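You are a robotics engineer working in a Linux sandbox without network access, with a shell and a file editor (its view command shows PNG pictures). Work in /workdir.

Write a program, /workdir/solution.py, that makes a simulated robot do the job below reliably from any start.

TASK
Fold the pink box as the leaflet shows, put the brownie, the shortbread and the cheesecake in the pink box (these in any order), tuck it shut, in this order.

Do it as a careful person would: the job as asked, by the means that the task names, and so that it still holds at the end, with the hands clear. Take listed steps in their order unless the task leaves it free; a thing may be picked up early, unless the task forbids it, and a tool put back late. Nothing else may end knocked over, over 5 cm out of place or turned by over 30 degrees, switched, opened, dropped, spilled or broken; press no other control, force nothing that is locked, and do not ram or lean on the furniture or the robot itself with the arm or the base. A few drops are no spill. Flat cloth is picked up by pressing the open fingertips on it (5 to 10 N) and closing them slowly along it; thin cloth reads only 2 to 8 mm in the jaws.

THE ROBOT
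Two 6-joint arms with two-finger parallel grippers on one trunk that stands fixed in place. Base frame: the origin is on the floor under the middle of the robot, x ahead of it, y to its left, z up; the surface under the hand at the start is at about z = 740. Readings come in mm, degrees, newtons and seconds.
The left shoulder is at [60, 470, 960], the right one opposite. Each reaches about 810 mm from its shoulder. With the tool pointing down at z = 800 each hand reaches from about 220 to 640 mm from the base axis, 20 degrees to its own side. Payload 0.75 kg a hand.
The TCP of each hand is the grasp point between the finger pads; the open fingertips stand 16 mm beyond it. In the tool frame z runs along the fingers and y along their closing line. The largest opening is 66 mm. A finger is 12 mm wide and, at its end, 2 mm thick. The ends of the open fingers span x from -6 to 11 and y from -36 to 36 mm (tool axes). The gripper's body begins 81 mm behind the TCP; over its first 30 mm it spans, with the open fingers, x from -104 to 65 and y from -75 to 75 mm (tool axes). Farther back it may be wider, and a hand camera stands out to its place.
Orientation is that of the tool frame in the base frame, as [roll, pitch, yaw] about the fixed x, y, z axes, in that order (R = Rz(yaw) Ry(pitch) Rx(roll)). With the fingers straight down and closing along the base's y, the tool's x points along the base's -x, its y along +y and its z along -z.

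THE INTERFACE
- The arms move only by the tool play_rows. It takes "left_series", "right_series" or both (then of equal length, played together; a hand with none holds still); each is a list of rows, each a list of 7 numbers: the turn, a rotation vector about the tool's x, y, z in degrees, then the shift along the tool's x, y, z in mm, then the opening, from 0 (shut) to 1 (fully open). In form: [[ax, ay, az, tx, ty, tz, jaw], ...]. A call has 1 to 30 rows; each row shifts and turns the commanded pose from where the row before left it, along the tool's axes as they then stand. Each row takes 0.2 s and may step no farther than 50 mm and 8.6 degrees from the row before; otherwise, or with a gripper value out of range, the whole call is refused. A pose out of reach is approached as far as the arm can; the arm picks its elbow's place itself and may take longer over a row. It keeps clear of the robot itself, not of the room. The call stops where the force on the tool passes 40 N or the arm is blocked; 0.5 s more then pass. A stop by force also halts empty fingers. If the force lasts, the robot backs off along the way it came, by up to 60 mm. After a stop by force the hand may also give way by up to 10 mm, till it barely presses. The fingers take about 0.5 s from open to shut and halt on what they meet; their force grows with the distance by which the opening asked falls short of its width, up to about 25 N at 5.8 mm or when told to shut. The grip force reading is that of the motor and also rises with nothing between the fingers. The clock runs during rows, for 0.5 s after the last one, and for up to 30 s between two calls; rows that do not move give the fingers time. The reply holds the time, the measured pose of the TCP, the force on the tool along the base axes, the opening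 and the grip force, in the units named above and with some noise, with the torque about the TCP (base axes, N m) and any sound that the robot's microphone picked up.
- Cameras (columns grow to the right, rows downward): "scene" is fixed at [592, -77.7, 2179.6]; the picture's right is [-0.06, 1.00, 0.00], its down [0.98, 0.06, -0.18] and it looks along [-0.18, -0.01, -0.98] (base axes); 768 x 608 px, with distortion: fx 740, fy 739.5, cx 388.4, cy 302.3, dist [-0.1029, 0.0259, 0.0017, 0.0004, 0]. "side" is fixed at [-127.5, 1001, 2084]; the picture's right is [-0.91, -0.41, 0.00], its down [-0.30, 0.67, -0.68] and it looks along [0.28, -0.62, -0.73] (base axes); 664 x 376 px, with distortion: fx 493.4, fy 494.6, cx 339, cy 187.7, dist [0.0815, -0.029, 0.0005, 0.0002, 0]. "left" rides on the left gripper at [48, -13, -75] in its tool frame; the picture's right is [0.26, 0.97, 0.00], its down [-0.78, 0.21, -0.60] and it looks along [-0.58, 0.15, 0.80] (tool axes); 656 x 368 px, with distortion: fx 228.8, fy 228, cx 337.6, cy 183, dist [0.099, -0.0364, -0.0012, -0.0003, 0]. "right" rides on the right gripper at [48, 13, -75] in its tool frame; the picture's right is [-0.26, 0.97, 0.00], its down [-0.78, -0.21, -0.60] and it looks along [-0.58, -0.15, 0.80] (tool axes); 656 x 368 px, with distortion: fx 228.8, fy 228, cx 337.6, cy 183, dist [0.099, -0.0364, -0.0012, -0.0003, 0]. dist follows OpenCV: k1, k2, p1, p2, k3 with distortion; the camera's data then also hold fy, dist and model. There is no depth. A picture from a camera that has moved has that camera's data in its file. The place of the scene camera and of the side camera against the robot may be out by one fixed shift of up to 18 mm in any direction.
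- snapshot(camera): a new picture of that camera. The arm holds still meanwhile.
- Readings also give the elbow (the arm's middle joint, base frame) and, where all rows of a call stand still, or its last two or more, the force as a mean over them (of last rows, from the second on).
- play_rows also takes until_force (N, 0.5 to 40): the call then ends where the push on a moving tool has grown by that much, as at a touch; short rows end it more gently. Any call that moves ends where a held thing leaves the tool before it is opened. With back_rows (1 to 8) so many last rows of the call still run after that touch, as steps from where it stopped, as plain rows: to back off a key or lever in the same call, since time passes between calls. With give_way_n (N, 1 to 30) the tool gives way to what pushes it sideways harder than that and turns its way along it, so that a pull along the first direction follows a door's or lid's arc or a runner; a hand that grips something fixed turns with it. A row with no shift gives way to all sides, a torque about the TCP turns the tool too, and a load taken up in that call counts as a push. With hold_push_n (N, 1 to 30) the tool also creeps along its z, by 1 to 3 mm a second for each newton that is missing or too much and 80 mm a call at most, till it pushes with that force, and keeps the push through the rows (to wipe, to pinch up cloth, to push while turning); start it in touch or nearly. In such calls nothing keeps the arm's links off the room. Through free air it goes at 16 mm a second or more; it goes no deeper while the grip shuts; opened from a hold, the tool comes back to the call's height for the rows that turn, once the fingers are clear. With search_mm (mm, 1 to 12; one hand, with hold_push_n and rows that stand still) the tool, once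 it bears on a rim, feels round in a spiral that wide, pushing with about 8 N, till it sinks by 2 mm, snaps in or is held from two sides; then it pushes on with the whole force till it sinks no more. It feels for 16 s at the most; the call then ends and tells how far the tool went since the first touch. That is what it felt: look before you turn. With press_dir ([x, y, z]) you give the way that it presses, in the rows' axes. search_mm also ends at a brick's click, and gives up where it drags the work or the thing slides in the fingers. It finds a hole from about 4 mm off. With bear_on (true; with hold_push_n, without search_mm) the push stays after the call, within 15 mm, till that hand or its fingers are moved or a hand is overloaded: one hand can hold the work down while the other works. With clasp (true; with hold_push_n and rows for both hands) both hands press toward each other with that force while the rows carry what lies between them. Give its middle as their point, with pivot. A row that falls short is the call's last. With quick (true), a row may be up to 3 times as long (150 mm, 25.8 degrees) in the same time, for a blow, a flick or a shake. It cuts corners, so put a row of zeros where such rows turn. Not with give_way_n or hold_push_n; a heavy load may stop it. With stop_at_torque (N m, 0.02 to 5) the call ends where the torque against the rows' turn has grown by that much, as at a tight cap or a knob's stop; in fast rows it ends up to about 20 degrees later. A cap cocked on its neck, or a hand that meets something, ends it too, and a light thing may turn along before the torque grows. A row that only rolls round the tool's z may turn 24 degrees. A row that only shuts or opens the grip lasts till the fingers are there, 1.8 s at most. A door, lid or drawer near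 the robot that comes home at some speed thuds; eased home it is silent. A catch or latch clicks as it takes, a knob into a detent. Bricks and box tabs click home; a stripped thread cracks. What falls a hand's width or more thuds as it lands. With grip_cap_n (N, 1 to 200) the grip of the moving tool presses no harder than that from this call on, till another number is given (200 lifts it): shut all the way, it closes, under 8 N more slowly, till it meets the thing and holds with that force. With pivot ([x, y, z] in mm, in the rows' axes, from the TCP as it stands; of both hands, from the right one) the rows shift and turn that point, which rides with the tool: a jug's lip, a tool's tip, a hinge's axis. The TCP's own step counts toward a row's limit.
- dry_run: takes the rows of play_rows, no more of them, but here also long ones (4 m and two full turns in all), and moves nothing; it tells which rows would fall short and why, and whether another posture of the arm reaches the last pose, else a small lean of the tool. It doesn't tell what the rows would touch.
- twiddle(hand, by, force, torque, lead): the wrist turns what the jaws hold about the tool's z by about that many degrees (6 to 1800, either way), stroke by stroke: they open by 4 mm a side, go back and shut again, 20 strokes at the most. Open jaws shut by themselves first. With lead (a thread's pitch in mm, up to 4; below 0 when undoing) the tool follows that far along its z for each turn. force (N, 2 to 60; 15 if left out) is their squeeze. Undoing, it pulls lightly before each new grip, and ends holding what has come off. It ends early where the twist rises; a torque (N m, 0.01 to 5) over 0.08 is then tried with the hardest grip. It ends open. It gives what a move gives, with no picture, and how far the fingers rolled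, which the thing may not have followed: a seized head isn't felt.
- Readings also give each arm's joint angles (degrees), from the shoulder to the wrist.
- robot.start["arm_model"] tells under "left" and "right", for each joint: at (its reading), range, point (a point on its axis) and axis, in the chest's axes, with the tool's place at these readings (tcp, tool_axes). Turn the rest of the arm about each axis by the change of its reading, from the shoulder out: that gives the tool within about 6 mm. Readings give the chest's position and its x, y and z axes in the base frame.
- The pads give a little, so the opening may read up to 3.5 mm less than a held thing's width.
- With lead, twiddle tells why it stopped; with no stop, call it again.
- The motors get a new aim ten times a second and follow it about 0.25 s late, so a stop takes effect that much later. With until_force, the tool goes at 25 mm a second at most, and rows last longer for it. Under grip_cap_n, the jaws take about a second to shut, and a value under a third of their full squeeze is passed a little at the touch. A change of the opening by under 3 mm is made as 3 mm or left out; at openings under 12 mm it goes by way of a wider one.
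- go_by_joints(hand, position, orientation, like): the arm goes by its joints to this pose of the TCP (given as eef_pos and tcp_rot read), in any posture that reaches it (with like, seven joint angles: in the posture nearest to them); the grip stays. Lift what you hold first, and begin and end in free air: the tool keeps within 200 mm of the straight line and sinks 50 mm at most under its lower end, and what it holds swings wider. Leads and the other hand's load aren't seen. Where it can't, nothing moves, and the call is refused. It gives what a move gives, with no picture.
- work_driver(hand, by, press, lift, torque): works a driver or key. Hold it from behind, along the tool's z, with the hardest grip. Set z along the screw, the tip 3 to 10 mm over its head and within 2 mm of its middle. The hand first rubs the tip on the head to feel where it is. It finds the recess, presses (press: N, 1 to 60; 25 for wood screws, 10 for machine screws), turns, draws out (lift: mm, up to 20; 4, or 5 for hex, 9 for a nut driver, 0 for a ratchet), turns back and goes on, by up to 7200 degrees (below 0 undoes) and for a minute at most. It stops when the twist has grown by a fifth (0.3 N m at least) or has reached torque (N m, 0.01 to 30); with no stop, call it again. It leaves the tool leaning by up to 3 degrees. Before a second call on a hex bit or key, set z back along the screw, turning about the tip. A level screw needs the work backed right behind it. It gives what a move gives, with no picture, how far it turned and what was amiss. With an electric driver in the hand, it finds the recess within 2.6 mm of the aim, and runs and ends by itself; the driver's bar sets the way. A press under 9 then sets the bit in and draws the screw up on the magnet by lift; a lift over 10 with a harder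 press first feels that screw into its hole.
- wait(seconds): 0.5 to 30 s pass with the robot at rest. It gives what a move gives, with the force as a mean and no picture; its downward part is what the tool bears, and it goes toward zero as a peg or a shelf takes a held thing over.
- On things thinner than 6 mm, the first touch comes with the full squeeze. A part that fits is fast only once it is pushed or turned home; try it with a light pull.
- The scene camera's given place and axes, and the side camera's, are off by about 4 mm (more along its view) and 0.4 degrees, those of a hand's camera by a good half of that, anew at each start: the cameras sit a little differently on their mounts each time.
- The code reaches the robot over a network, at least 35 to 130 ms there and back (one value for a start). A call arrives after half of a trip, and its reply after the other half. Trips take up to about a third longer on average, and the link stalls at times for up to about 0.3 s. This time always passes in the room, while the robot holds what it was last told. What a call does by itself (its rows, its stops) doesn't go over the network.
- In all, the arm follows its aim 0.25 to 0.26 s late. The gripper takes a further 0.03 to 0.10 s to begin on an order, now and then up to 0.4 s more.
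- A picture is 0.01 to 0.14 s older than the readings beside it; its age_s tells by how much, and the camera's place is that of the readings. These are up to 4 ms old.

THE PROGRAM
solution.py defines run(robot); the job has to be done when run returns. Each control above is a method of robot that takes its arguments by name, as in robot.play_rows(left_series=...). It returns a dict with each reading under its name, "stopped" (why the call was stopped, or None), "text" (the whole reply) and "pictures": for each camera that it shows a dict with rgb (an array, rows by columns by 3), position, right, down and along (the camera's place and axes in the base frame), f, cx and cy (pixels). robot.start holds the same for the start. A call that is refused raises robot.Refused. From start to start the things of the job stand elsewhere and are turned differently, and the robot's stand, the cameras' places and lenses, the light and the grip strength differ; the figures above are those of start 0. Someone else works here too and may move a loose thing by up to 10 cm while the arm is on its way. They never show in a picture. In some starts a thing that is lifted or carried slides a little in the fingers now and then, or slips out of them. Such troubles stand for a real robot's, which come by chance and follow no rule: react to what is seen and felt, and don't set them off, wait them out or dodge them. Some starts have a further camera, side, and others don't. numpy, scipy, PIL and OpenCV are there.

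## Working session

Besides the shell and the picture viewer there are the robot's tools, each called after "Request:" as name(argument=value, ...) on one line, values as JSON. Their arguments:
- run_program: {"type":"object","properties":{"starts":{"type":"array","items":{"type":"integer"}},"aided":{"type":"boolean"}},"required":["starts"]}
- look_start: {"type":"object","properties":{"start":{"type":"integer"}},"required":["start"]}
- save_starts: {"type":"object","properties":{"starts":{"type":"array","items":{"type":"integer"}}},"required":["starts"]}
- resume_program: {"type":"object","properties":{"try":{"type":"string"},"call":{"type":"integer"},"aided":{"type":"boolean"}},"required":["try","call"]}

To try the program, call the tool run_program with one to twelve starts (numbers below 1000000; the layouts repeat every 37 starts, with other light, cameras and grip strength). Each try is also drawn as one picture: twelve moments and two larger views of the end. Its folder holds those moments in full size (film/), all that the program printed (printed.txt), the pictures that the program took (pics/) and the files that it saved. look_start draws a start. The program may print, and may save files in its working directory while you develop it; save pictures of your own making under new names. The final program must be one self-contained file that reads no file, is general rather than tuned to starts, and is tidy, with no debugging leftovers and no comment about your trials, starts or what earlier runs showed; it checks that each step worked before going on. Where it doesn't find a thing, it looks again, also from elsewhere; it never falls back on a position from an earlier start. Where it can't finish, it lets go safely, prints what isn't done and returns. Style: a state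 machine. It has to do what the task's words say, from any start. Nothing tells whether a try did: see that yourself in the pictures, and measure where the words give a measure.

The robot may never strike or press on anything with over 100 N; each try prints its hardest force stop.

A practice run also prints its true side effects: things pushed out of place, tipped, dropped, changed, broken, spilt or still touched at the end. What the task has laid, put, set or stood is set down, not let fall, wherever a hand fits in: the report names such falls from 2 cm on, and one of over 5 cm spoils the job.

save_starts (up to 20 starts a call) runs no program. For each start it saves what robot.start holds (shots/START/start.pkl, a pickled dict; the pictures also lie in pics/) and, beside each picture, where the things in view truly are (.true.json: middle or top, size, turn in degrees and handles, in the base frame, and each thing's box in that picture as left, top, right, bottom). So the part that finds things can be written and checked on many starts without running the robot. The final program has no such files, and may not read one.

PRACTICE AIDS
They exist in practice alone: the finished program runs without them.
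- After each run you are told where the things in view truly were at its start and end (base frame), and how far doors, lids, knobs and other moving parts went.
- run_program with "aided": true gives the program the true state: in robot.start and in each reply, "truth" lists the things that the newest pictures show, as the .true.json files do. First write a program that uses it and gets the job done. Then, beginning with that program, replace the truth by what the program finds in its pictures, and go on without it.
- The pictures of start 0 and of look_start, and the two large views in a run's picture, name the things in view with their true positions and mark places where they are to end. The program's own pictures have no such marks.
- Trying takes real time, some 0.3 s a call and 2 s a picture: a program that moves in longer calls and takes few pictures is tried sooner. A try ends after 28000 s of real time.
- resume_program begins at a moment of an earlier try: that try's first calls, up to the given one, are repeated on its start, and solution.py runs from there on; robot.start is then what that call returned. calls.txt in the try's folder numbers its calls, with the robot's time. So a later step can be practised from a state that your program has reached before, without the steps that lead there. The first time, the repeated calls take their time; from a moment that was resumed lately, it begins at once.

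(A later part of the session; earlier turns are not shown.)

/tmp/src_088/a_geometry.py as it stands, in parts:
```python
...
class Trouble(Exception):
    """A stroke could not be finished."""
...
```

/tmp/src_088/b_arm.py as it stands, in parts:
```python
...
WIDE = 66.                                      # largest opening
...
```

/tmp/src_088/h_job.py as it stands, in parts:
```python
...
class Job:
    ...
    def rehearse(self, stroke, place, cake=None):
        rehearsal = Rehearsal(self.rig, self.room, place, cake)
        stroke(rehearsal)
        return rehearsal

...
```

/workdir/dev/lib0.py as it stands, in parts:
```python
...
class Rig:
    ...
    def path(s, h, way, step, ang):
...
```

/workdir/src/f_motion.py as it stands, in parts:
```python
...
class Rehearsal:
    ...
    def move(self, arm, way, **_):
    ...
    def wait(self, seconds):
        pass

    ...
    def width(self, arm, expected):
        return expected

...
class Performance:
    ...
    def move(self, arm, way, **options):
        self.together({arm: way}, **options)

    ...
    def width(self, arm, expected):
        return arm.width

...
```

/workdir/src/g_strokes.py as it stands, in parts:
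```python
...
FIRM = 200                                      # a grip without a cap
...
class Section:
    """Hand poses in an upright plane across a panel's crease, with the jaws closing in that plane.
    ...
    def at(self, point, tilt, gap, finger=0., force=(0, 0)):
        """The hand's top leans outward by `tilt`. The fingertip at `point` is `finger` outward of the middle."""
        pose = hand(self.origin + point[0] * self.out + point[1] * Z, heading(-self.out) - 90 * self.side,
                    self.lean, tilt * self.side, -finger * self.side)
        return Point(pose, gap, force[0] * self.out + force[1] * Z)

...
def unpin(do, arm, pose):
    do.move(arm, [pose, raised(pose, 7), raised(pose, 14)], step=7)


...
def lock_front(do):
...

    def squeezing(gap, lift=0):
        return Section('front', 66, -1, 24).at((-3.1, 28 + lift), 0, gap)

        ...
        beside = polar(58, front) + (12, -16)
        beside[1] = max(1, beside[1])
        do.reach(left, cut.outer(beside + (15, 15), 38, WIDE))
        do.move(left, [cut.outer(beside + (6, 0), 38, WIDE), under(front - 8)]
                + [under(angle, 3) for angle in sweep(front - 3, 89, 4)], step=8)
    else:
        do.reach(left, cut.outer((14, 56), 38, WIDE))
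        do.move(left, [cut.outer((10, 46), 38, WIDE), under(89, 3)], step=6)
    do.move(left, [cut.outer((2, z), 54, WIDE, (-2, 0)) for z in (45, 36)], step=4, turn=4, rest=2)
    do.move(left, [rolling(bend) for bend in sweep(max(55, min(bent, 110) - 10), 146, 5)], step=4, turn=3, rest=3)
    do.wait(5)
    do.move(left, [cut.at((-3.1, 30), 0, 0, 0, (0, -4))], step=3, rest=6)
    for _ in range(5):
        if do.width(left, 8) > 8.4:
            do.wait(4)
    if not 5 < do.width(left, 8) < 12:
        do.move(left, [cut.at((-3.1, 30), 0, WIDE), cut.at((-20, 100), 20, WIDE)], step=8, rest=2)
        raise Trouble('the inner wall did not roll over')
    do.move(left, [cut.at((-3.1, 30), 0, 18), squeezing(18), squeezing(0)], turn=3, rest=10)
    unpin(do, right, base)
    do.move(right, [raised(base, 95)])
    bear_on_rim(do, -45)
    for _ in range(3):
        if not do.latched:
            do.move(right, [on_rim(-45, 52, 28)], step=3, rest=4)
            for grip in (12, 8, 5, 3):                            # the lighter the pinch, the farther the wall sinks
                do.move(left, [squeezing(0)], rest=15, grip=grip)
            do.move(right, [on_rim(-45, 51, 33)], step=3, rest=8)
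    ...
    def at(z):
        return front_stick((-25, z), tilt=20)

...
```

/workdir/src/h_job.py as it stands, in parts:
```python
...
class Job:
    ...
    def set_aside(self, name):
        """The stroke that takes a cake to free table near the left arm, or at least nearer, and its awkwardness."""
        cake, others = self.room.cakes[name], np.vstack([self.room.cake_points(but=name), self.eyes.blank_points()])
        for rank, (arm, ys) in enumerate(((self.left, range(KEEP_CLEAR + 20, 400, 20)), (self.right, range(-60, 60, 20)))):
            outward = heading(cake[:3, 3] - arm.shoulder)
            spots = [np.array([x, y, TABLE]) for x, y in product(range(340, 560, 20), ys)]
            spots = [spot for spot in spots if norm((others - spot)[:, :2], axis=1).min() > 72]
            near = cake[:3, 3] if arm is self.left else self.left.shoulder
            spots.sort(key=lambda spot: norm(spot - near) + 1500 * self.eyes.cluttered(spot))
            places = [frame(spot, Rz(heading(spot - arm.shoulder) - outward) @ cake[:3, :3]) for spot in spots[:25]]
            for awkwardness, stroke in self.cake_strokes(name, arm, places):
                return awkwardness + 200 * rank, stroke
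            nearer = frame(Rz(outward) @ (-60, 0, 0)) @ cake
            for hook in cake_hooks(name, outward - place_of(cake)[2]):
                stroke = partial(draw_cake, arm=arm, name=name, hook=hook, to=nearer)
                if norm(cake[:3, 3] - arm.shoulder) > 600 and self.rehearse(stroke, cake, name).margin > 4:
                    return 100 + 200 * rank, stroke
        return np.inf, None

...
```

```bash
cd /workdir; cat src/e_eyes.py; cat dev/build.sh; cat dev/hooks.py 2>/dev/null | head -150
```

```text
class Eyes:
    """Looks at the things from good viewpoints and keeps the room up to date."""

    def __init__(self, rig, room):
        self.rig, self.room = rig, room
        self.scene_error = np.eye(4)
        self.table = None                       # the scene camera's view of the table, without the arms
        self.seen = {}                          # for each hand, the pixels that have shown card or wood

    def park(self, arm):
        pose = hand((280, -480 * arm.side, 1000), 0)
        if not np.allclose(arm.goal, pose):
            travel(self.rig, self.room, arm, Point(pose, WIDE))

    def overview(self):
        for arm in self.rig.arms:
            self.park(arm)
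        self.table = self.rig.view()
        self.table.pose = self.scene_error @ self.table.pose
        return self.table

    def view_from(self, arm, eye, target, headings):
        """Takes a picture from as near to `eye` as the hand may go, its camera facing one of these headings."""
        self.park(self.rig.other(arm))
        things, outward = obstacles(self.rig, self.room, arm), heading(target - arm.shoulder)
        headings = sorted(headings, key=lambda looks: abs(wrap(looks - outward)))
        inward = unit((arm.shoulder - eye) * (1, 1, 0))
        for back, up in sorted(product(range(0, 300, 20), (0, 40, 80, -40)), key=norm):
            for looks in headings:
                pose = viewing(arm, eye + back * inward + up * Z, target, looks)
                if arm.room(pose) > 4 and clearance(self.room, things, pose, WIDE) > 30:
                    return self.view_at(arm, pose)
        raise Trouble('the %s hand has no view there' % arm.name)

    def view_at(self, arm, pose):
        travel(self.rig, self.room, arm, Point(pose, WIDE), rest=2)
        return self.rig.view(arm)

    def mask_fingers(self, views):
        for view in views:
            seen = cv2.medianBlur(np.uint8(np.maximum(view.pink, view.wood) > .55), 5)
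            self.seen[view.arm.name] = seen | self.seen.get(view.arm.name, 0)
        for view in views:
            seen = cv2.morphologyEx(self.seen[view.arm.name], cv2.MORPH_CLOSE, np.ones((7, 7)))
            view.free = np.float32(cv2.erode(seen, np.ones((7, 7)), borderValue=0))
        return views

    def blank_points(self):
        return apply(self.room.box, card_points(self.room.angles))

    def cluttered(self, spot):
        """The share of the table round a spot that does not show bare wood."""
        around = np.arange(-45, 46, 5.)
        bare = np.float32((self.table.wood > .4) & (self.table.wood > 2 * self.table.pink))
        return 1 - self.table.plan(bare, spot[0] + around, spot[1] + around, TABLE).mean()

    def find_box(self, view, turns):
        for angles in self.room.shapes():
            box = find_box(view, angles, np.array([400., -150]), (300, 400), turns, 6.)
            if box is not None:
                x, y, turn = place_of(box)
                box = find_box(view, angles, np.array([x, y]), (12, 12), turn + np.arange(-4, 5), 2.)
            if box is not None:
                return box
        raise Trouble('the box is not in sight')

    def find_cake(self, name, not_at=None):
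        """Searches the table for a cake, from above and then with the left hand's camera."""
        cake = find_cake(self.table, name, np.array([470., 100]), (260, 380), mm=3.)
        if cake is not None and not_at is not None and norm((cake - not_at)[:2, 3]) < 30:
            cake = None
        for x, y in product((360, 520), (60, 200, 340)):
            if cake is None:
                spot = np.array([x, y, TABLE])
                view = self.view_from(self.rig.left, spot + 330 * Z, spot, (0, -90, 90))
                cake = find_cake(view, name, spot[:2], (160, 160), mm=2.)
        if cake is None:
            raise Trouble('the %s is not in sight' % name)
        return cake

    def survey(self):
        view = self.overview()
        self.room.box, self.room.leaflet = self.find_box(view, np.arange(0, 360, 4.)), find_leaflet(view)
        self.room.cakes = {name: self.find_cake(name) for name in CAKES}
        self.room.table_from = np.vstack([self.blank_points(), self.room.cake_points()])[:, 0].min()
        return True

    def blank_views(self, arm):
        """Views of the flat blank from hand poses like those of the strokes, or as near to them as there is room."""
        self.park(self.rig.other(arm))
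        box, things = self.room.box, obstacles(self.rig, self.room, arm)
        outward = heading(box[:3, 3] - arm.shoulder)
        for looks, lean, roll, ahead, height in ((-70, -3, -9, -30, 130), (0, -30, 0, -30, 150), (70, -3, 9, -30, 130),
                                                 (70, 9, -28, 10, 70), (0, 25, 0, -10, 70), (-70, 9, 28, 10, 70),
                                                 (-20, -9, 30, -60, 80), (20, -9, -30, -60, 80)):
            for up, back in sorted(product((0, 40, 80, 120), range(-40, 400, 10)), key=lambda by: by[0] + abs(by[1])):
                pose = hand(box[:3, 3] + Rz(outward) @ (ahead - back, 0, height + up), outward + looks, lean, roll)
                if arm.room(pose) > 4 and clearance(self.room, things, pose, WIDE) > 35:
                    yield self.view_at(arm, pose)
                    break

    def calibrate(self):
        """Finds the arms' joint offsets and the cameras' seats from views of the flat blank."""
        before = self.room.box
        views = self.mask_fingers([view for arm in self.rig.arms[::-1] for view in self.blank_views(arm)])
        sightings = list(filter(None, (sight_blank(view, before) for view in views)))
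        self.survey()
        moved = place_of(inv(before) @ self.room.box)
        if norm(moved[:2]) > 4 or abs(moved[2]) > 1.5:
            raise Trouble('the blank was moved meanwhile')
        if any(sum(sighting[0].arm is arm for sighting in sightings) < 4 for arm in self.rig.arms):
            raise Trouble('too few views of the blank')
        box = calibrate(self.rig.arms, sightings, before)
        self.scene_error = frame((box - before)[:3, 3]) @ self.scene_error
        self.survey()
        self.room.box = box
        return True

    def viewpoints(self, name, along):
        """What to look at to judge a crease, the way across it, and two places to look from (box frame)."""
        panel = PANELS[name]
        if name.endswith(' ear'):
            spot, out = np.array([93 * panel.out[0], 60 * PANELS[panel.parent].out[1], 30]), X
        elif name == 'base':
            spot, out = np.array([30, 0, 30]), X
        elif name == 'flap' and self.room.shapes()[0]['lid'] > 20:
            return np.array([-10, 0, 70]), X, [(20, 0, 370), (200, 0, 290)]
        else:
            on_crease = panel.pivot + along * abs(panel.out[[1, 0, 2]])
            spot = apply(unfolded(self.room.shapes()[0])[name], on_crease + .4 * panel.width * panel.out)
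            out = panel.out
        return spot, out, [spot + 250 * Z + aside * out for aside in (-95, 95)]

    def look(self, arm, name, along=0.):
        """Two views of a panel, from either side of its crease, give the box's pose and its creases' angles."""
        room = self.room
        for _ in range(3):
            spot, out, eyes = self.viewpoints(name, along)
            eyes = sorted(apply(room.box, eyes), key=lambda eye: norm(eye - arm.pose[:3, 3]))
            headings = heading(room.box[:3, :3] @ out) + np.array([0, 180])
            if self.observe([self.view_from(arm, eye, apply(room.box, spot), headings) for eye in eyes], name):
                return
            room.box = self.find_box(self.overview(), place_of(room.box)[2] + np.arange(-40, 41, 4.))
        raise Trouble('the box cannot be made out')

    def observe(self, views, name):
        """Fits the box to the views and tells whether it fits. Creases are let loose where edges are missing."""
        room = self.room
        loose = {crease for crease, angle in room.expected.items()
                 if crease == name or abs(angle - room.angles[crease]) > 14}
        self.mask_fingers(views)
        fit = best_fit(views, room.box, room.shapes(), loose)
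        astray = {crease for panel, found, due in zip(PANELS, *fit.support(fit.x)) if found < .4 * due - 6
                  for crease in line_of(panel)}
        if astray:
            shapes = [fit.angles(fit.x)]
            if room.shapes()[0]['front'] > 75:
                shapes.append({**room.angles, **UNROLLED})
            again = best_fit(views, on_table(*fit.x[:3]), shapes, loose | astray)
            fit = again if again.worth(again.x) > fit.worth(fit.x) + 12 else fit
        found, due = map(sum, fit.support(fit.x))
        self.fit, self.astray = fit, astray
        if found > max(50, .6 * due):
            room.box, room.angles, room.expected = on_table(*fit.x[:3]), fit.seen_angles(), {}
            if room.angles['front'] > 75:                    # it stays upright only when rolled over the ears
                room.angles.update(ROLLED)
            return True

    def look_at_cake(self, name, close=True):
        """Finds a cake with a hand's camera; with `close`, again from just above it."""
        room, height = self.room, 270
        for _ in range(5):
            was = room.cakes[name]
            arm = min(self.rig.arms, key=lambda arm: norm(was[:3, 3] - arm.shoulder) + 90 * (arm is self.rig.right))
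            target = was[:3, 3] + 20 * Z
            view = self.view_from(arm, target + height * Z, target, heading(target - arm.shoulder) + np.array([0, 180]))
            boxed = abs(apply(inv(room.box), target)[:2]).max() < 90
            cake = find_cake(view, name, target[:2], (120, 120), TABLE + CARD * boxed, 2.)
            if cake is None:
                self.overview()
                room.cakes[name], height = self.find_cake(name, was), 270
                continue
            room.cakes[name] = cake
            if norm((cake - was)[:2, 3]) < 20:
                fine = find_cake(view, name, cake[:2, 3], (6, 6), cake[2, 3])
                room.cakes[name] = cake if fine is None else fine
                if not close or height < 200:
                    return
                height = 165
        raise Trouble('the %s is not in sight' % name)
#!/bin/bash
# build.sh "RESUME=..;UNTIL=..;SEE=.." extra files
cd /workdir; { cat src/*.py dev/hooks.py; echo "RESUME = UNTIL = None; SEE = 2; VISITS = 99"; echo "$1"; shift; for f in "$@"; do cat dev/$f; done; } > solution.py; python3 -m py_compile solution.py


# ==== development hooks
import pickle, os, time, sys, gzip, traceback
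_print = print; LINES = []
def print(*a, file=None, **k):
    import io; b = io.StringIO(); _print(*a, file=b, **k); LINES.append(b.getvalue())
    if MOCK or LINES[-1].startswith(('END', 'Not done', 'HALT')): _print(LINES[-1], end='')
    else: open('dbg.txt', 'a').write(LINES[-1])
MOCK = False; LASTV = []
np.set_printoptions(precision=1, suppress=True, linewidth=220)
TN = {'far side': 'left side', 'near side': 'right side', 'front': 'front wall', 'rim': 'wall top', 'inner': 'inner wall', 'back': 'back wall', 'lid': 'lid', 'flap': 'lid flap', 'far wing': 'left lid wing', 'near wing': 'right lid wing', 'far front ear': 'left front ear', 'far back ear': 'left back ear', 'near front ear': 'right front ear', 'near back ear': 'right back ear'}
SH = dict(zip(TN, 'FS NS FW RIM IW BW LID FL fw nw ffe fbe nfe nbe'.split()))
class Spy:
    def __init__(s, robot):
        s._r = robot; s.start = robot.start; s.Refused = robot.Refused; s.n = 0; s.truth = {}; s.fresh = {}; s.t = 0; s.log = []; s.dyn = []; s.rig = None; s.note(robot.start)
    def note(s, r):
        s.t = r.get('time_s', s.t)
        if r.get('truth'): s.fresh = {t['name']: t for t in r['truth']}; s.truth.update(s.fresh)
    def __getattr__(s, name):
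        f = getattr(s._r, name)
        def call(**kw):
            r = f(**kw); s.n += 1; s.note(r)
            extra = [l for l in r['text'].split('\n') if l and not l.startswith(('time_s', 'left_', 'right_', 'chest', 'left joints allow', 'right joints allow', 'taken', 'stops so far')) and 'left the tool' not in l]
            if extra: print('   !!', s.n, [e[:140] for e in extra])
            if name == 'snapshot': s.pic = r['pictures'][kw['camera']]
            elif s.rig: s.dyn.append(dict(n=s.n, t=s.t, truth=dict(s.fresh), arms={a.name: dict(goal=a.goal, force=a.aim.point.force, gap=a.aim.point.gap, motors=a.aim.motors, lead=a.aim.lead, bias=a.bias, offset=a.offset, pos=r[a.name+'_eef_pos'], rot=r[a.name+'_tcp_rot'], F=r[a.name+'_force'], w=r[a.name+'_grip_width'], gf=r[a.name+'_gripper_force']) for a in s.rig.arms}))
            return r
        return call
def true_state(T, angles, F=None):
    """T: all that was ever told; F: what the newest pictures show"""
    F = F if F and 'pink box' in F else T
    A = dict(angles); A.update({n: T['pink box '+t]['now'] for n, t in TN.items() if 'pink box '+t in T})
    b = F['pink box']; x0 = np.array([*b['centre'][:2], b['yaw']-90.])
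    if 'pink box back wall' not in F and 'pink box lid' in F and A['back'] > 3:
        p = apply(inv(on_table(*x0)), F['pink box lid']['pivot']); A['back'] = heading([-p[0]-96.6, p[2]-1.5])
    U = unfolded(A); M, P = [np.zeros(3)], [b['centre']]
    for n, t in TN.items():
        if 'pink box '+t in F and 'ear' not in n and 'wing' not in n and (PANELS[n].parent == 'base' or 'pink box '+TN[PANELS[n].parent] in F):
            M.append(apply(U[n], PANELS[n].pivot)); P.append(F['pink box '+t]['pivot'])
    M, P = np.array(M), np.array(P, float)
    x = least_squares(lambda x: np.r_[(apply(on_table(*x), M)-P)[:, :2].ravel(), x[2]-x0[2]], x0).x
    return on_table(*x), A
def show(A): return ' '.join('%s=%.0f' % (SH[n], a) for n, a in A.items() if abs(a) > .9)
def packed(pic): return {**pic, 'rgb': cv2.imencode('.png', pic['rgb'])[1]}
_view = Rig.view
def view(self, arm=None):
    v = _view(self, arm); v.record = dict(n=self.robot.n, pic=packed(self.robot.pic), pose=v.pose, arm=arm and arm.name, q=arm and arm.q); LASTV[:] = [v]; return v
Rig.view = view
_perform = Job.perform
def perform(self, stroke, place, cake=None):
    f = getattr(stroke, 'func', stroke); k = getattr(stroke, 'keywords', {}); spy = self.rig.robot
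    print('  >', spy.n, '%.0fs' % spy.t, f.__name__, *[getattr(getattr(v, 'func', v), '__name__', None) or getattr(v, 'name', None) or (place_of(v).round() if n == 'to' else v) for n, v in k.items() if n not in ('grasp', 'hook')], 'margin %.0f' % self.rehearse(stroke, place, cake).margin)
    _perform(self, stroke, place, cake)
Job.perform = perform
_calibrate = calibrate
def calibrate(arms, sightings, box):
    B = _calibrate(arms, sightings, box); job = JOB[0]; spy = job.rig.robot
    print('  cal', [sum(s[0].arm is a for s in sightings) for a in arms], *[a.offset for a in arms])
    spy.log.append(dict(kind='cal', views=[s[0].record for s in sightings], box0=box, box=B, truth=dict(spy.truth)))
    if spy.truth: job.delta = (B-true_state(spy.truth, job.room.angles, spy.fresh)[0])[:3, 3]; print('  delta', job.delta)
    return B
_look_at_cake = Eyes.look_at_cake
def look_at_cake(self, name, close=True):
    _look_at_cake(self, name, close); spy = self.rig.robot
    if name in spy.truth:
        t = spy.truth[name]; e = place_of(self.room.cakes[name])-[*(t['centre'][:2]+JOB[0].delta[:2]), t['yaw']]; e[2] = wrap(e[2], 90 if name == 'brownie' else 180)
        print('    cake', name, t['centre'], t['tilt'], 'err', e)
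Eyes.look_at_cake = look_at_cake
_find_cake = find_cake
def find_cake(view, name, centre, reach, *a, **k):
    c = _find_cake(view, name, centre, reach, *a, **k); spy = JOB[0].rig.robot
    if max(reach) > 10: spy.log.append(dict(kind='cake' if max(reach) > 50 else 'sees', views=[view.record], name=name, centre=centre, found=c, truth=dict(spy.truth), delta=JOB[0].delta))
    return c
_sees = Performance.sees
def sees(self, arm, name):
    if MOCK: return True
    ok = _sees(self, arm, name); spy = self.rig.robot; t = spy.truth.get(name)
    print('    sees', spy.n, name, ok, '%.2f' % LASTV[0].score, 'true', t and np.array(t['centre'])+JOB[0].delta*(1, 1, 0)-self.place[:3, 3]-CAKES[name][2]/2*Z)
    return ok
_convey = Performance.convey
def convey(self, arm, start, end):
    w = arm.width; _convey(self, arm, start, end); print('    width', w, arm.width)
Performance.convey = convey
Performance.sees = sees
JOB = []
def save(job, name):
    eyes = {k: v for k, v in job.eyes.__dict__.items() if k not in ('rig', 'room', 'table', 'fit', 'astray')}
    pickle.dump(dict(n=job.rig.robot.n, arms=[{**a.__dict__, 'aim': (a.aim.motors, tuple(a.aim.point), a.aim.lead)} for a in job.rig.arms], room=job.room.__dict__, eyes=eyes, table=job.eyes.table and {**job.eyes.table.record, 'pose': job.eyes.table.pose}, clicks=job.rig.clicks, locked=job.locked, state=job.state, visits=job.visits, strokes=job.strokes, delta=job.delta, truth=job.rig.robot.truth), open(name, 'wb'))
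def unpacked(record, arms=()):
    v = View({**record['pic'], 'rgb': cv2.imdecode(record['pic']['rgb'], 1)}, next((a for a in arms if a.name == record['arm']), None)); v.pose = record['pose']; v.q = record['q']; v.record = record; return v
def restore(job, path):
    d = pickle.load(open(path, 'rb')); spy = job.rig.robot; spy.n = d['n']; spy.truth = {**d['truth'], **spy.truth}
    for a, s in zip(job.rig.arms, d['arms']): a.__dict__.update(s); a.aim = Aim(s['aim'][0], Point(*s['aim'][1]), s['aim'][2])
    job.rig.clicks = d.get('clicks', 0); job.locked = d.get('locked', False); job.room.__dict__.update(d['room']); job.eyes.__dict__.update(d['eyes']); job.eyes.table = unpacked(d['table']); job.state, job.visits, job.strokes, job.delta = {'raise the first side wall': 'lay the blank straight'}.get(d['state'], d['state']), d['visits'], d['strokes'], d['delta']
class Halt(BaseException): pass
def run(robot):
    spy = Spy(robot)
    if RESUME: spy.start = {**spy.start, 'pictures': pickle.load(open('/workdir/shots/0/start.pkl', 'rb'))['pictures']}
    job = Job(spy); spy.rig = job.rig; JOB[:] = [job]; job.delta = np.zeros(3); t0 = time.time()
    if RESUME: restore(job, '/workdir/runs/'+RESUME)
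    def hooked(name, f):
        def state():
            if name == UNTIL or job.visits[name] > VISITS: save(job, 'ck_end.pkl'); print('HALT call', spy.n); raise Halt
            job.visits[name] -= 1
            if job.eyes.table: save(job, 'ck_%d.pkl' % spy.n)
            job.visits[name] += 1
            return f()
        return state
    job.states = {n: hooked(n, f) for n, f in job.states.items()}
    try: globals().get('experiment', Job.run)(job)
    except Halt: pass
    except Exception as e: print('END crash', repr(e)[:200], [(f.name, f.lineno) for f in traceback.extract_tb(e.__traceback__)][-4:])
    finally:
        pickle.dump(spy.log, open('log.pkl', 'wb')); pickle.dump(spy.dyn, open('dyn.pkl', 'wb')); print('END', job.state, 'troubles', sum(l.startswith('Trouble') for l in LINES), 'visits', *job.visits.values(), 'calls', spy.n, 'sim %.0f real %.0f cpu %.0f' % (spy.t, time.time()-t0, time.process_time()))
def observe(self, views, name):
    spy = self.rig.robot; job = JOB[0]; room = self.room; rec = dict(kind='look', views=[v.record for v in views], name=name, box0=room.box, angles0=dict(room.angles), expected=dict(room.expected), delta=job.delta, state=job.state); ok = True
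    if spy.truth:
        F = dict(spy.fresh); rec['scene'] = self.rig.view().record; T = dict(spy.truth); F.update(spy.fresh)
        B, A = true_state(T, room.shapes()[0], F); B = frame(job.delta*(1, 1, 0))@B; rec.update(box=B, angles=A, truth=T, fresh=list(F))
    spy.log.append(rec); q = ''
    if SEE:
        ok = _observe(self, views, name); rec.update(box1=room.box, angles1=dict(room.angles)); f, d = map(sum, self.fit.support(self.fit.x)); q = 'q%.2f/%d%s' % (f/max(d, 1), d, '' if ok else ' NOFIT')
    sums = lambda A: {**A, 'inner': A['inner']+A['rim'], 'rim': 0}
    S = A if spy.truth else room.angles; changed = {n: a for n, a in S.items() if abs(a-getattr(job, 'last', {}).get(n, 0)) > 2.5 or n == name}; job.last = dict(S)
    if spy.truth and SEE:
        e = place_of(inv(B)@room.box); bad = show({n: sums(room.angles)[n]-a for n, a in sums(A).items() if abs(sums(room.angles)[n]-a) > 4})
        q = 'ERR %s %s %s' % (e, bad, q) if bad or norm(e[:2]) > 4.5 or abs(e[2]) > 1.2 or not ok else ''
    print('    look', spy.n, name, place_of(B if spy.truth else room.box).round(), ' '.join('%s=%.0f' % (SH[n], a) for n, a in changed.items()), q)
    if spy.truth and SEE < 2: room.box = B; room.angles = {n: a*(abs(a) > 1.5) for n, a in A.items()}; room.expected = {}; return True
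    return ok
_observe = getattr(Eyes, 'observe', None); Eyes.observe = observe
```

```bash
cd /workdir; grep -l "did not roll" runs/08[4-8]*/dbg.txt; for f in $(grep -l "did not roll" runs/08[4-8]*/dbg.txt); do grep -B3 -A5 "did not roll" $f | cut -c1-170; echo; done
```

```text
runs/086_start17/dbg.txt
runs/086_start4/dbg.txt
runs/088_start38/dbg.txt
  > 485 1125s carry right far side -40 1.0 12 [445. -90.  90.] margin 16
    look 500 front [446. -92.  90.] FW=1 
  > 500 1163s lock_front margin 17
Trouble (lock the front wall): the inner wall did not roll over
    look 540 front [439. -93.  90.] FW=50 RIM=13 IW=77 
  > 540 1283s lock_front margin 17
   !! 580 ['heard: click, click']
    look 590 front [441. -90.  90.] FW=90 RIM=80 IW=99 FS=89 ffe=90 NS=89 nfe=90 
Done: lock the front wall

  > 522 1252s carry right far side -40 1.0 0 [409. -90.  90.] margin 26
    look 538 front [410. -92.  91.] FW=1 
  > 538 1290s lock_front margin 14
Trouble (lock the front wall): the inner wall did not roll over
    look 573 front [404. -93.  91.] FW=51 RIM=17 IW=76 ffe=82 
  > 573 1407s lock_front margin 3
   !! 607 ['heard: click, click']
    look 622 front [403. -89.  91.] FW=90 RIM=81 IW=98 FS=89 ffe=90 NS=89 nfe=90 
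Done: lock the front wall

  > 466 1129s lock_front margin 17
    look 536 front [ 424. -100.   89.] FW=52 RIM=43 ffe=82 ERR [-1.   1.1  0.6] ffe=-4 q0.76/288
  > 536 1341s lock_front margin 17
Trouble (lock the front wall): the inner wall did not roll over
    look 569 front [ 419. -101.   90.] FW=52 ERR [-1.3  0.9  0.7] ffe=-4 q0.79/285
  > 569 1440s lock_front margin 17
   !! 602 ['heard: click, click']
    look 614 front [416. -97.  89.] FW=90 RIM=83 IW=96 FS=89 ffe=90 NS=89 nfe=90 
Done: lock the front wall
```

```bash
cd /workdir; cat dev/dy.py; python3 dev/dy.py 086_start17 515 536 left front rim inner | cut -c1-200; echo; python3 dev/dy.py 088_start38 488 532 left front rim inner | cut -c1-200
```

```text
import sys; sys.path.insert(0,'/workdir/dev'); from lg import *
# dy.py RUN from to arm
run,a,b=sys.argv[1],int(sys.argv[2]),int(sys.argv[3]); name=sys.argv[4] if len(sys.argv)>4 else 'right'
arm=Arm(name,pickle.load(open('/workdir/shots/0/start.pkl','rb')))
for d in pickle.load(open(f'/workdir/runs/{run}/dyn.pkl','rb')):
    if a<=d['n']<=b:
        r=d['arms'][name]; arm.offset=r['offset']; arm.read({name+'_tcp_rot':r['rot'],name+'_eef_pos':r['pos'],name+'_grip_width':r['w'],name+'_force':r['F'],name+'_joint angles':[0]*7})
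        T=d['truth']; box=T.get('pink box'); 
        ang=' '.join('%s=%.0f'%(SH[n],T['pink box '+t]['now']) for n,t in TN.items() if 'pink box '+t in T and abs(T['pink box '+t]['now'])>2 and (len(sys.argv)<6 or SH[n] in sys.argv[5:]))
        print(d['n'],'goal',r['goal'][:3,3].round(),'z',r['goal'][:3,2].round(2).tolist(),'miss',(arm.pose-r['goal'])[:3,3].round(1),'F',np.round(r['F']),'w %.1f/%.0f gf %.0f'%(r['w'],r['gap'],r['gf']),box and (box['centre'],box['yaw'],box['tilt']),ang)
515 goal [389.  65. 837.] z [0.14, -0.07, -0.99] miss [-0.3  1.1 -3.8] F [-1. -0. -3.] w 28.1/28 gf 0 ([444.0, -94.0, 741.0], 180.0, 0) 
516 goal [389.  62. 783.] z [0.17, -0.61, -0.78] miss [ 1.6  0.2 -1.9] F [-4.  3.  2.] w 65.9/66 gf 0 ([444.0, -94.0, 741.0], 180.0, 0) 
517 goal [389.  62. 783.] z [0.17, -0.61, -0.78] miss [-0.5  0.5 -2.9] F [ 4. -4. -5.] w 65.9/66 gf 0 ([444.0, -94.0, 741.0], 180.0, 0) 
518 goal [389.  62. 783.] z [0.17, -0.61, -0.78] miss [-0.4  0.7 -1.6] F [-0.  1. -4.] w 65.9/66 gf 0 ([444.0, -94.0, 741.0], 180.0, 0) 
519 goal [389.  62. 783.] z [0.17, -0.61, -0.78] miss [-0.8  0.4 -1.2] F [ 0. -0. -4.] w 65.9/66 gf 0 ([444.0, -94.0, 741.0], 180.0, 0) 
520 goal [389.  62. 783.] z [0.17, -0.61, -0.78] miss [-1.3 -0.2 -0.5] F [-0.  0. -2.] w 65.9/66 gf 0 ([444.0, -94.0, 741.0], 180.0, 0) 
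521 goal [388. -16. 809.] z [0.17, -0.61, -0.78] miss [1.9 0.9 1.6] F [-3.  9.  2.] w 65.9/66 gf 0 ([444.0, -94.0, 741.0], 180.0, 0) 
522 goal [388. -10. 804.] z [0.17, -0.8, -0.58] miss [ 2.6 -1.   2.4] F [-3.  4.  2.] w 65.9/66 gf 0 ([444.0, -94.0, 741.0], 180.0, 0) 
523 goal [388.  -4. 772.] z [0.17, -0.12, -0.98] miss [ 1.7 -4.7 11. ] F [-5.  8. 15.] w 26.9/24 gf 12 ([444.0, -94.0, 741.0], 180.0, 0) 
524 goal [388.  -4. 772.] z [0.17, -0.12, -0.98] miss [ 1.7 -4.7 10.9] F [-2.  4. 15.] w 26.5/24 gf 12 ([444.0, -94.0, 741.0], 180.0, 0) 
525 goal [388.  -4. 772.] z [0.17, -0.12, -0.98] miss [ 2.  -3.9  8.8] F [-3.  6. 14.] w 25.4/24 gf 6 ([444.0, -94.0, 741.0], 180.0, 0) 
526 goal [388.   3. 772.] z [0.17, -0.0, -0.98] miss [ 1.9 -7.2  8.1] F [-2.  1.  7.] w 19.5/0 gf 18 ([444.0, -94.0, 741.0], 180.0, 0) 
527 goal [388.   3. 772.] z [0.17, -0.0, -0.98] miss [ 2.1 -5.5  7.7] F [-1.  1. 10.] w 14.8/0 gf 18 ([444.0, -94.0, 741.0], 180.0, 0) 
528 goal [388.   3. 772.] z [0.17, -0.0, -0.98] miss [ 2.1 -5.2  7.7] F [-2.  1. 11.] w 14.0/0 gf 17 ([444.0, -95.0, 741.0], 180.0, 0) 
529 goal [388.   3. 772.] z [0.17, -0.0, -0.98] miss [ 2.2 -5.   7.6] F [-0.  1. 11.] w 14.0/0 gf 16 ([444.0, -95.0, 741.0], 180.0, 0) 
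530 goal [388.   3. 772.] z [0.17, -0.0, -0.98] miss [ 2.1 -4.8  7.8] F [-1. -0. 10.] w 13.7/0 gf 16 ([444.0, -95.0, 741.0], 180.0, 0) 
531 goal [388.   3. 772.] z [0.17, -0.0, -0.98] miss [ 2.1 -4.8  7.7] F [-1.  1. 10.] w 13.7/0 gf 15 ([444.0, -95.0, 741.0], 180.0, 0) 
532 goal [388. -13. 842.] z [0.17, -0.34, -0.93] miss [ 1.   0.6 -2.1] F [ 5. -7. -2.] w 65.9/66 gf 0 ([444.0, -95.0, 741.0], 180.0, 0) 
533 goal [388. -13. 842.] z [0.17, -0.34, -0.93] miss [ 1.2  0.9 -1.9] F [ 4. -6. -2.] w 65.9/66 gf 0 ([439.0, -95.0, 741.0], 180.0, 0) 
534 goal [388. -13. 842.] z [0.17, -0.34, -0.93] miss [ 1.2  1.1 -1.7] F [ 5. -6. -1.] w 65.9/66 gf 0 ([437.0, -95.0, 741.0], 180.0, 0) 
535 goal [388. -13. 842.] z [0.17, -0.34, -0.93] miss [ 1.4  1.6 -0.9] F [ 4. -5. -1.] w 65.9/66 gf 0 ([437.0, -95.0, 741.0], 180.0, 0) 
536 goal [413.  -2. 916.] z [0.13, -0.12, -0.99] miss [2.1 0.6 0.3] F [-5.  7.  0.] w 65.9/66 gf 0 ([437.0, -95.0, 741.0], 180.0, 0) 

488 goal [364.   1. 772.] z [0.17, 0.0, -0.98] miss [ 1.1 -5.2  8.7] F [-5.  3. 12.] w 19.0/0 gf 28 ([423.0, -96.0, 741.0], 180.0, 0) 
489 goal [364.   1. 772.] z [0.17, 0.0, -0.98] miss [ 1.1 -2.2  8.5] F [-7.  9. 12.] w 12.2/0 gf 25 ([423.0, -96.0, 741.0], 180.0, 0) 
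490 goal [364.   1. 772.] z [0.17, 0.0, -0.98] miss [ 1.2 -1.8  8.4] F [-5.  8. 12.] w 11.4/0 gf 23 ([423.0, -97.0, 741.0], 180.0, 0) 
491 goal [364.   1. 772.] z [0.17, 0.0, -0.98] miss [ 1.3 -1.7  8.2] F [-6.  8. 12.] w 11.2/0 gf 22 ([423.0, -97.0, 741.0], 180.0, 0) 
492 goal [364.   1. 772.] z [0.17, 0.0, -0.98] miss [ 1.6 -1.8  8.2] F [-4.  8. 12.] w 10.9/0 gf 20 ([423.0, -97.0, 741.0], 180.0, 0) 
493 goal [364.   1. 772.] z [0.17, 0.0, -0.98] miss [ 1.7 -1.2  7.1] F [-3.  3. 12.] w 9.1/0 gf 33 ([423.0, -97.0, 741.0], 180.0, 0) 
494 goal [366.   1. 772.] z [0.41, 0.0, -0.91] miss [ 2.2 -0.1  2.6] F [-0. -0.  2.] w 8.3/0 gf 24 ([423.0, -97.0, 741.0], 180.0, 0) 
495 goal [366.   1. 772.] z [0.41, 0.0, -0.91] miss [ 2.3 -2.   2.7] F [ 2. -3.  0.] w 8.1/0 gf 24 ([423.0, -100.0, 742.0], 179.0, 0) 
496 goal [366.   1. 772.] z [0.41, 0.0, -0.91] miss [ 2.3 -1.9  2.7] F [ 2. -2. -1.] w 8.1/0 gf 23 ([423.0, -100.0, 742.0], 179.0, 0) 
497 goal [366.   1. 772.] z [0.41, 0.0, -0.91] miss [ 2.3 -1.7  2.8] F [ 1. -2. -0.] w 8.1/0 gf 23 ([423.0, -100.0, 742.0], 179.0, 0) 
498 goal [366.   1. 772.] z [0.41, 0.0, -0.91] miss [ 2.3 -1.7  2.8] F [ 1. -1.  1.] w 8.1/0 gf 24 ([423.0, -100.0, 742.0], 179.0, 0) 
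499 goal [366.   1. 772.] z [0.41, 0.0, -0.91] miss [ 2.3 -1.7  2.9] F [ 1. -2.  0.] w 8.1/0 gf 24 ([423.0, -100.0, 742.0], 179.0, 0) 
500 goal [366.   1. 772.] z [0.41, 0.0, -0.91] miss [ 2.3 -1.7  2.9] F [ 1. -1.  0.] w 8.1/0 gf 24 ([423.0, -100.0, 742.0], 179.0, 0) 
501 goal [366.   1. 772.] z [0.41, 0.0, -0.91] miss [ 2.3 -1.7  2.9] F [ 2. -1. -1.] w 8.1/0 gf 24 ([423.0, -100.0, 742.0], 179.0, 0) 
502 goal [366.   1. 772.] z [0.41, 0.0, -0.91] miss [ 2.4 -1.6  2.9] F [ 1. -2.  0.] w 8.1/0 gf 24 ([423.0, -100.0, 742.0], 179.0, 0) 
503 goal [366.   1. 772.] z [0.41, 0.0, -0.91] miss [ 2.4 -1.6  2.9] F [ 1. -1. -0.] w 8.1/0 gf 24 ([423.0, -100.0, 742.0], 179.0, 0) 
504 goal [366.   1. 772.] z [0.41, 0.0, -0.91] miss [ 2.4 -1.6  3. ] F [ 1. -2. -0.] w 8.1/0 gf 23 ([423.0, -100.0, 742.0], 179.0, 0) 
505 goal [366.   1. 772.] z [0.41, 0.0, -0.91] miss [ 2.4 -1.6  3. ] F [ 0. -1. -0.] w 8.1/0 gf 24 ([423.0, -100.0, 742.0], 179.0, 0) 
506 goal [366.   1. 772.] z [0.41, 0.0, -0.91] miss [ 2.4 -1.6  3. ] F [ 1. -2. -0.] w 8.1/0 gf 24 ([423.0, -100.0, 742.0], 179.0, 0) 
507 goal [366.   1. 772.] z [0.41, 0.0, -0.91] miss [ 2.9 -1.1  3.2] F [ 0. -1.  0.] w 8.1/0 gf 24 ([423.0, -100.0, 743.0], 179.0, 1) 
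508 goal [366.   1. 772.] z [0.41, 0.0, -0.91] miss [ 3.3 -0.3  2.5] F [ 0. -1. -1.] w 8.1/0 gf 24 ([423.0, -99.0, 743.0], 179.0, 1) 
509 goal [366.   1. 772.] z [0.41, 0.0, -0.91] miss [ 3.4 -0.1  2.4] F [ 2. -0. -0.] w 8.1/0 gf 24 ([423.0, -99.0, 743.0], 179.0, 1) 
510 goal [366.   1. 772.] z [0.41, 0.0, -0.91] miss [3.4 0.  2.4] F [ 0. -0.  0.] w 8.1/0 gf 24 ([423.0, -99.0, 743.0], 179.0, 1) 
511 goal [366.   1. 772.] z [0.41, 0.0, -0.91] miss [3.5 0.1 2.4] F [1. 1. 0.] w 8.1/0 gf 24 ([423.0, -99.0, 743.0], 179.0, 1) 
512 goal [366.   1. 772.] z [0.41, 0.0, -0.91] miss [3.5 0.2 2.4] F [ 1. -0. -0.] w 8.1/0 gf 24 ([423.0, -98.0, 743.0], 179.0, 1) 
513 goal [366.   1. 772.] z [0.41, 0.0, -0.91] miss [3.5 0.  2.4] F [ 1. -1.  1.] w 8.1/0 gf 24 ([423.0, -98.0, 743.0], 179.0, 1) 
514 goal [366.   1. 772.] z [0.41, 0.0, -0.91] miss [3.5 0.  2.4] F [ 0. -1. -0.] w 8.1/0 gf 24 ([423.0, -98.0, 743.0], 179.0, 1) 
515 goal [366.   1. 772.] z [0.41, 0.0, -0.91] miss [3.5 0.  2.4] F [ 1. -0.  1.] w 8.1/0 gf 24 ([423.0, -98.0, 742.0], 179.0, 1) 
516 goal [366.   1. 772.] z [0.41, 0.0, -0.91] miss [3.5 0.  2.4] F [ 1. -0. -0.] w 8.1/0 gf 24 ([423.0, -98.0, 742.0], 179.0, 1) 
517 goal [366.   1. 772.] z [0.41, 0.0, -0.91] miss [3.5 0.  2.4] F [ 1. -1.  0.] w 8.1/0 gf 24 ([423.0, -98.0, 742.0], 179.0, 0) 
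518 goal [366.   1. 772.] z [0.41, 0.0, -0.91] miss [3.5 0.  2.4] F [ 1.  0. -0.] w 8.1/0 gf 24 ([423.0, -98.0, 742.0], 179.0, 0) 
519 goal [366.   1. 772.] z [0.41, 0.0, -0.91] miss [3.5 0.  2.4] F [ 2.  1. -0.] w 8.1/0 gf 23 ([423.0, -98.0, 742.0], 179.0, 0) 
520 goal [366.   1. 772.] z [0.41, 0.0, -0.91] miss [3.5 0.1 2.4] F [ 0. -1.  0.] w 8.1/0 gf 24 ([423.0, -98.0, 742.0], 179.0, 0) 
521 goal [366.   1. 772.] z [0.41, 0.0, -0.91] miss [3.5 0.  2.4] F [0. 0. 0.] w 8.1/0 gf 24 ([423.0, -98.0, 742.0], 179.0, 0) 
522 goal [366.   1. 772.] z [0.41, 0.0, -0.91] miss [3.5 0.  2.4] F [ 0. -0.  1.] w 8.1/0 gf 24 ([423.0, -98.0, 742.0], 179.0, 0) 
523 goal [366.   1. 772.] z [0.41, 0.0, -0.91] miss [3.4 0.  2.4] F [ 2. -0.  0.] w 8.1/0 gf 23 ([423.0, -98.0, 742.0], 179.0, 0) 
524 goal [366.   1. 772.] z [0.41, 0.0, -0.91] miss [3.4 0.  2.4] F [ 1. -0. -0.] w 8.1/0 gf 24 ([423.0, -98.0, 742.0], 179.0, 0) 
525 goal [366.   1. 772.] z [0.41, 0.0, -0.91] miss [3.5 0.1 2.4] F [ 0. -0.  0.] w 8.1/0 gf 24 ([424.0, -98.0, 742.0], 179.0, 0) 
526 goal [366.   1. 772.] z [0.41, 0.0, -0.91] miss [2.9 1.1 2.8] F [-3.  4. -1.] w 66.0/66 gf 0 ([424.0, -98.0, 742.0], 179.0, 0) 
527 goal [366.   1. 772.] z [0.41, 0.0, -0.91] miss [ 3.  -0.1  3.8] F [-1.  2. -0.] w 66.0/66 gf 0 ([424.0, -98.0, 742.0], 179.0, 0) 
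528 goal [366.   1. 832.] z [0.41, 0.0, -0.91] miss [ 2.5 -0.4 -2.5] F [-0. -0. -3.] w 66.0/66 gf 0 ([424.0, -98.0, 742.0], 179.0, 0) 
529 goal [366.   1. 832.] z [0.41, 0.0, -0.91] miss [ 2.6 -0.8 -0.6] F [ 0. -0. -3.] w 66.0/66 gf 0 ([422.0, -104.0, 741.0], 179.0, 0) 
530 goal [366.   1. 832.] z [0.41, 0.0, -0.91] miss [ 3.  -1.7  0.9] F [-0. -2. -4.] w 66.0/66 gf 0 ([422.0, -104.0, 741.0], 179.0, 0) 
531 goal [398. -16. 918.] z [0.08, -0.06, -1.0] miss [ 4.9 -0.9  0.6] F [-6. 10. -2.] w 66.0/66 gf 0 ([422.0, -104.0, 741.0], 179.0, 0) 
```

```bash
cd /workdir; python3 - <<'EOF'
import sys; sys.path.insert(0,'dev'); from ed import *
sub(G,"""    def squeezing(gap, lift=0):
        return Section('front', 66, -1, 24)""","""    def closing(gap, force=0):
        return cut.at((-3.1, 30), 0, gap, 0, (0, -force))

    def squeezing(gap, lift=0):
        return Section('front', 66, -1, 24)""")
sub(G,"""for z in (45, 36)], step=4, turn=4, rest=2)""","""for z in (45, 36)], step=4, turn=4, rest=2, grip=FIRM)""")
cut(G,"    do.move(left, [cut.at((-3.1, 30), 0, 0, 0, (0, -4))], step=3, rest=6)","    unpin(do, right, base)","""    do.move(left, [closing(0, 4)], step=3, rest=6)
    for _ in range(4):
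        if do.width(left, 8) > 8.4:
            do.wait(8)
        if do.width(left, 8) > 11:                                # the squeeze dies away as the card gives
            do.move(left, [closing(do.width(left, 8) + 4, 4), closing(0, 4)], rest=6)
    if not 5 < do.width(left, 8) < 12:
        do.move(left, [closing(WIDE), cut.at((-20, 100), 20, WIDE)], step=8, rest=2)
        raise Trouble('the inner wall did not roll over')
    do.move(left, [closing(18), squeezing(18), squeezing(0)], turn=3, rest=10)
""")
sub(H,"self.rehearse(stroke, cake, name).margin > 4:\n                    return 100","self.rehearse(stroke, cake, name).margin > 1:\n                    return 100")
EOF
sed -n '/^def lock_front/,/^def lid_point/p' src/g_strokes.py; dev/build.sh "SEE=2"
```

```text
def lock_front(do):
    """Raises the front wall, rolls the inner wall over it and presses the tabs into their slots."""
    left, right, cut = do.left, do.right, Section('front', 68, -1, 10)

    def under(front, force=0):
        return cut.outer(chain((46, front)) + outer_face(front), 38, WIDE, polar(force, front + 90))

    def rolling(bend):
        """One fingertip stays low behind the front wall while the other one takes the inner wall round."""
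        rim, low, push = (np.interp(bend, (64, 106, 140), part) for part in ((3, 8, 18), (36, 35, 29), (2, 4, 6)))
        across = (2, low) - chain((WALL, 89), (RIM, 89 + rim), (34, 89 + bend)) - outer_face(89 + bend)
        return cut.outer((2, low), max(0, -heading(across)), norm(across), (-2, -push))

    def closing(gap, force=0):
        return cut.at((-3.1, 30), 0, gap, 0, (0, -force))

    def squeezing(gap, lift=0):
        return Section('front', 66, -1, 24).at((-3.1, 28 + lift), 0, gap)

    base, bent = hand((-39, -30, CARD), -6, 24), do.angles['rim'] + do.angles['inner']
    pin(do, right, base, 33, 16)
    if do.angles['front'] < 60:
        front = do.angles['front'] if do.angles['front'] > 18 else lift_front(do)
        beside = polar(58, front) + (12, -16)
        beside[1] = max(1, beside[1])
        do.reach(left, cut.outer(beside + (15, 15), 38, WIDE))
        do.move(left, [cut.outer(beside + (6, 0), 38, WIDE), under(front - 8)]
                + [under(angle, 3) for angle in sweep(front - 3, 89, 4)], step=8)
    else:
        do.reach(left, cut.outer((14, 56), 38, WIDE))
        do.move(left, [cut.outer((10, 46), 38, WIDE), under(89, 3)], step=6)
    do.move(left, [cut.outer((2, z), 54, WIDE, (-2, 0)) for z in (45, 36)], step=4, turn=4, rest=2, grip=FIRM)
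    do.move(left, [rolling(bend) for bend in sweep(max(55, min(bent, 110) - 10), 146, 5)], step=4, turn=3, rest=3)
    do.wait(5)
    do.move(left, [closing(0, 4)], step=3, rest=6)
    for _ in range(4):
        if do.width(left, 8) > 8.4:
            do.wait(8)
        if do.width(left, 8) > 11:                                # the squeeze dies away as the card gives
            do.move(left, [closing(do.width(left, 8) + 4, 4), closing(0, 4)], rest=6)
    if not 5 < do.width(left, 8) < 12:
        do.move(left, [closing(WIDE), cut.at((-20, 100), 20, WIDE)], step=8, rest=2)
        raise Trouble('the inner wall did not roll over')
    do.move(left, [closing(18), squeezing(18), squeezing(0)], turn=3, rest=10)
    unpin(do, right, base)
    do.move(right, [raised(base, 95)])
    bear_on_rim(do, -45)
    for _ in range(3):
        if not do.latched:
            do.move(right, [on_rim(-45, 52, 28)], step=3, rest=4)
            for grip in (12, 8, 5, 3):                            # the lighter the pinch, the farther the wall sinks
                do.move(left, [squeezing(0)], rest=15, grip=grip)
            do.move(right, [on_rim(-45, 51, 33)], step=3, rest=8)
    do.move(left, [squeezing(WIDE)], rest=3)
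    if not do.latched:
        do.wait(6)
    do.move(left, [squeezing(WIDE, 60)], step=12)
    leave_rim(do, -45)


def lid_point(back, lid, along=LID):
```

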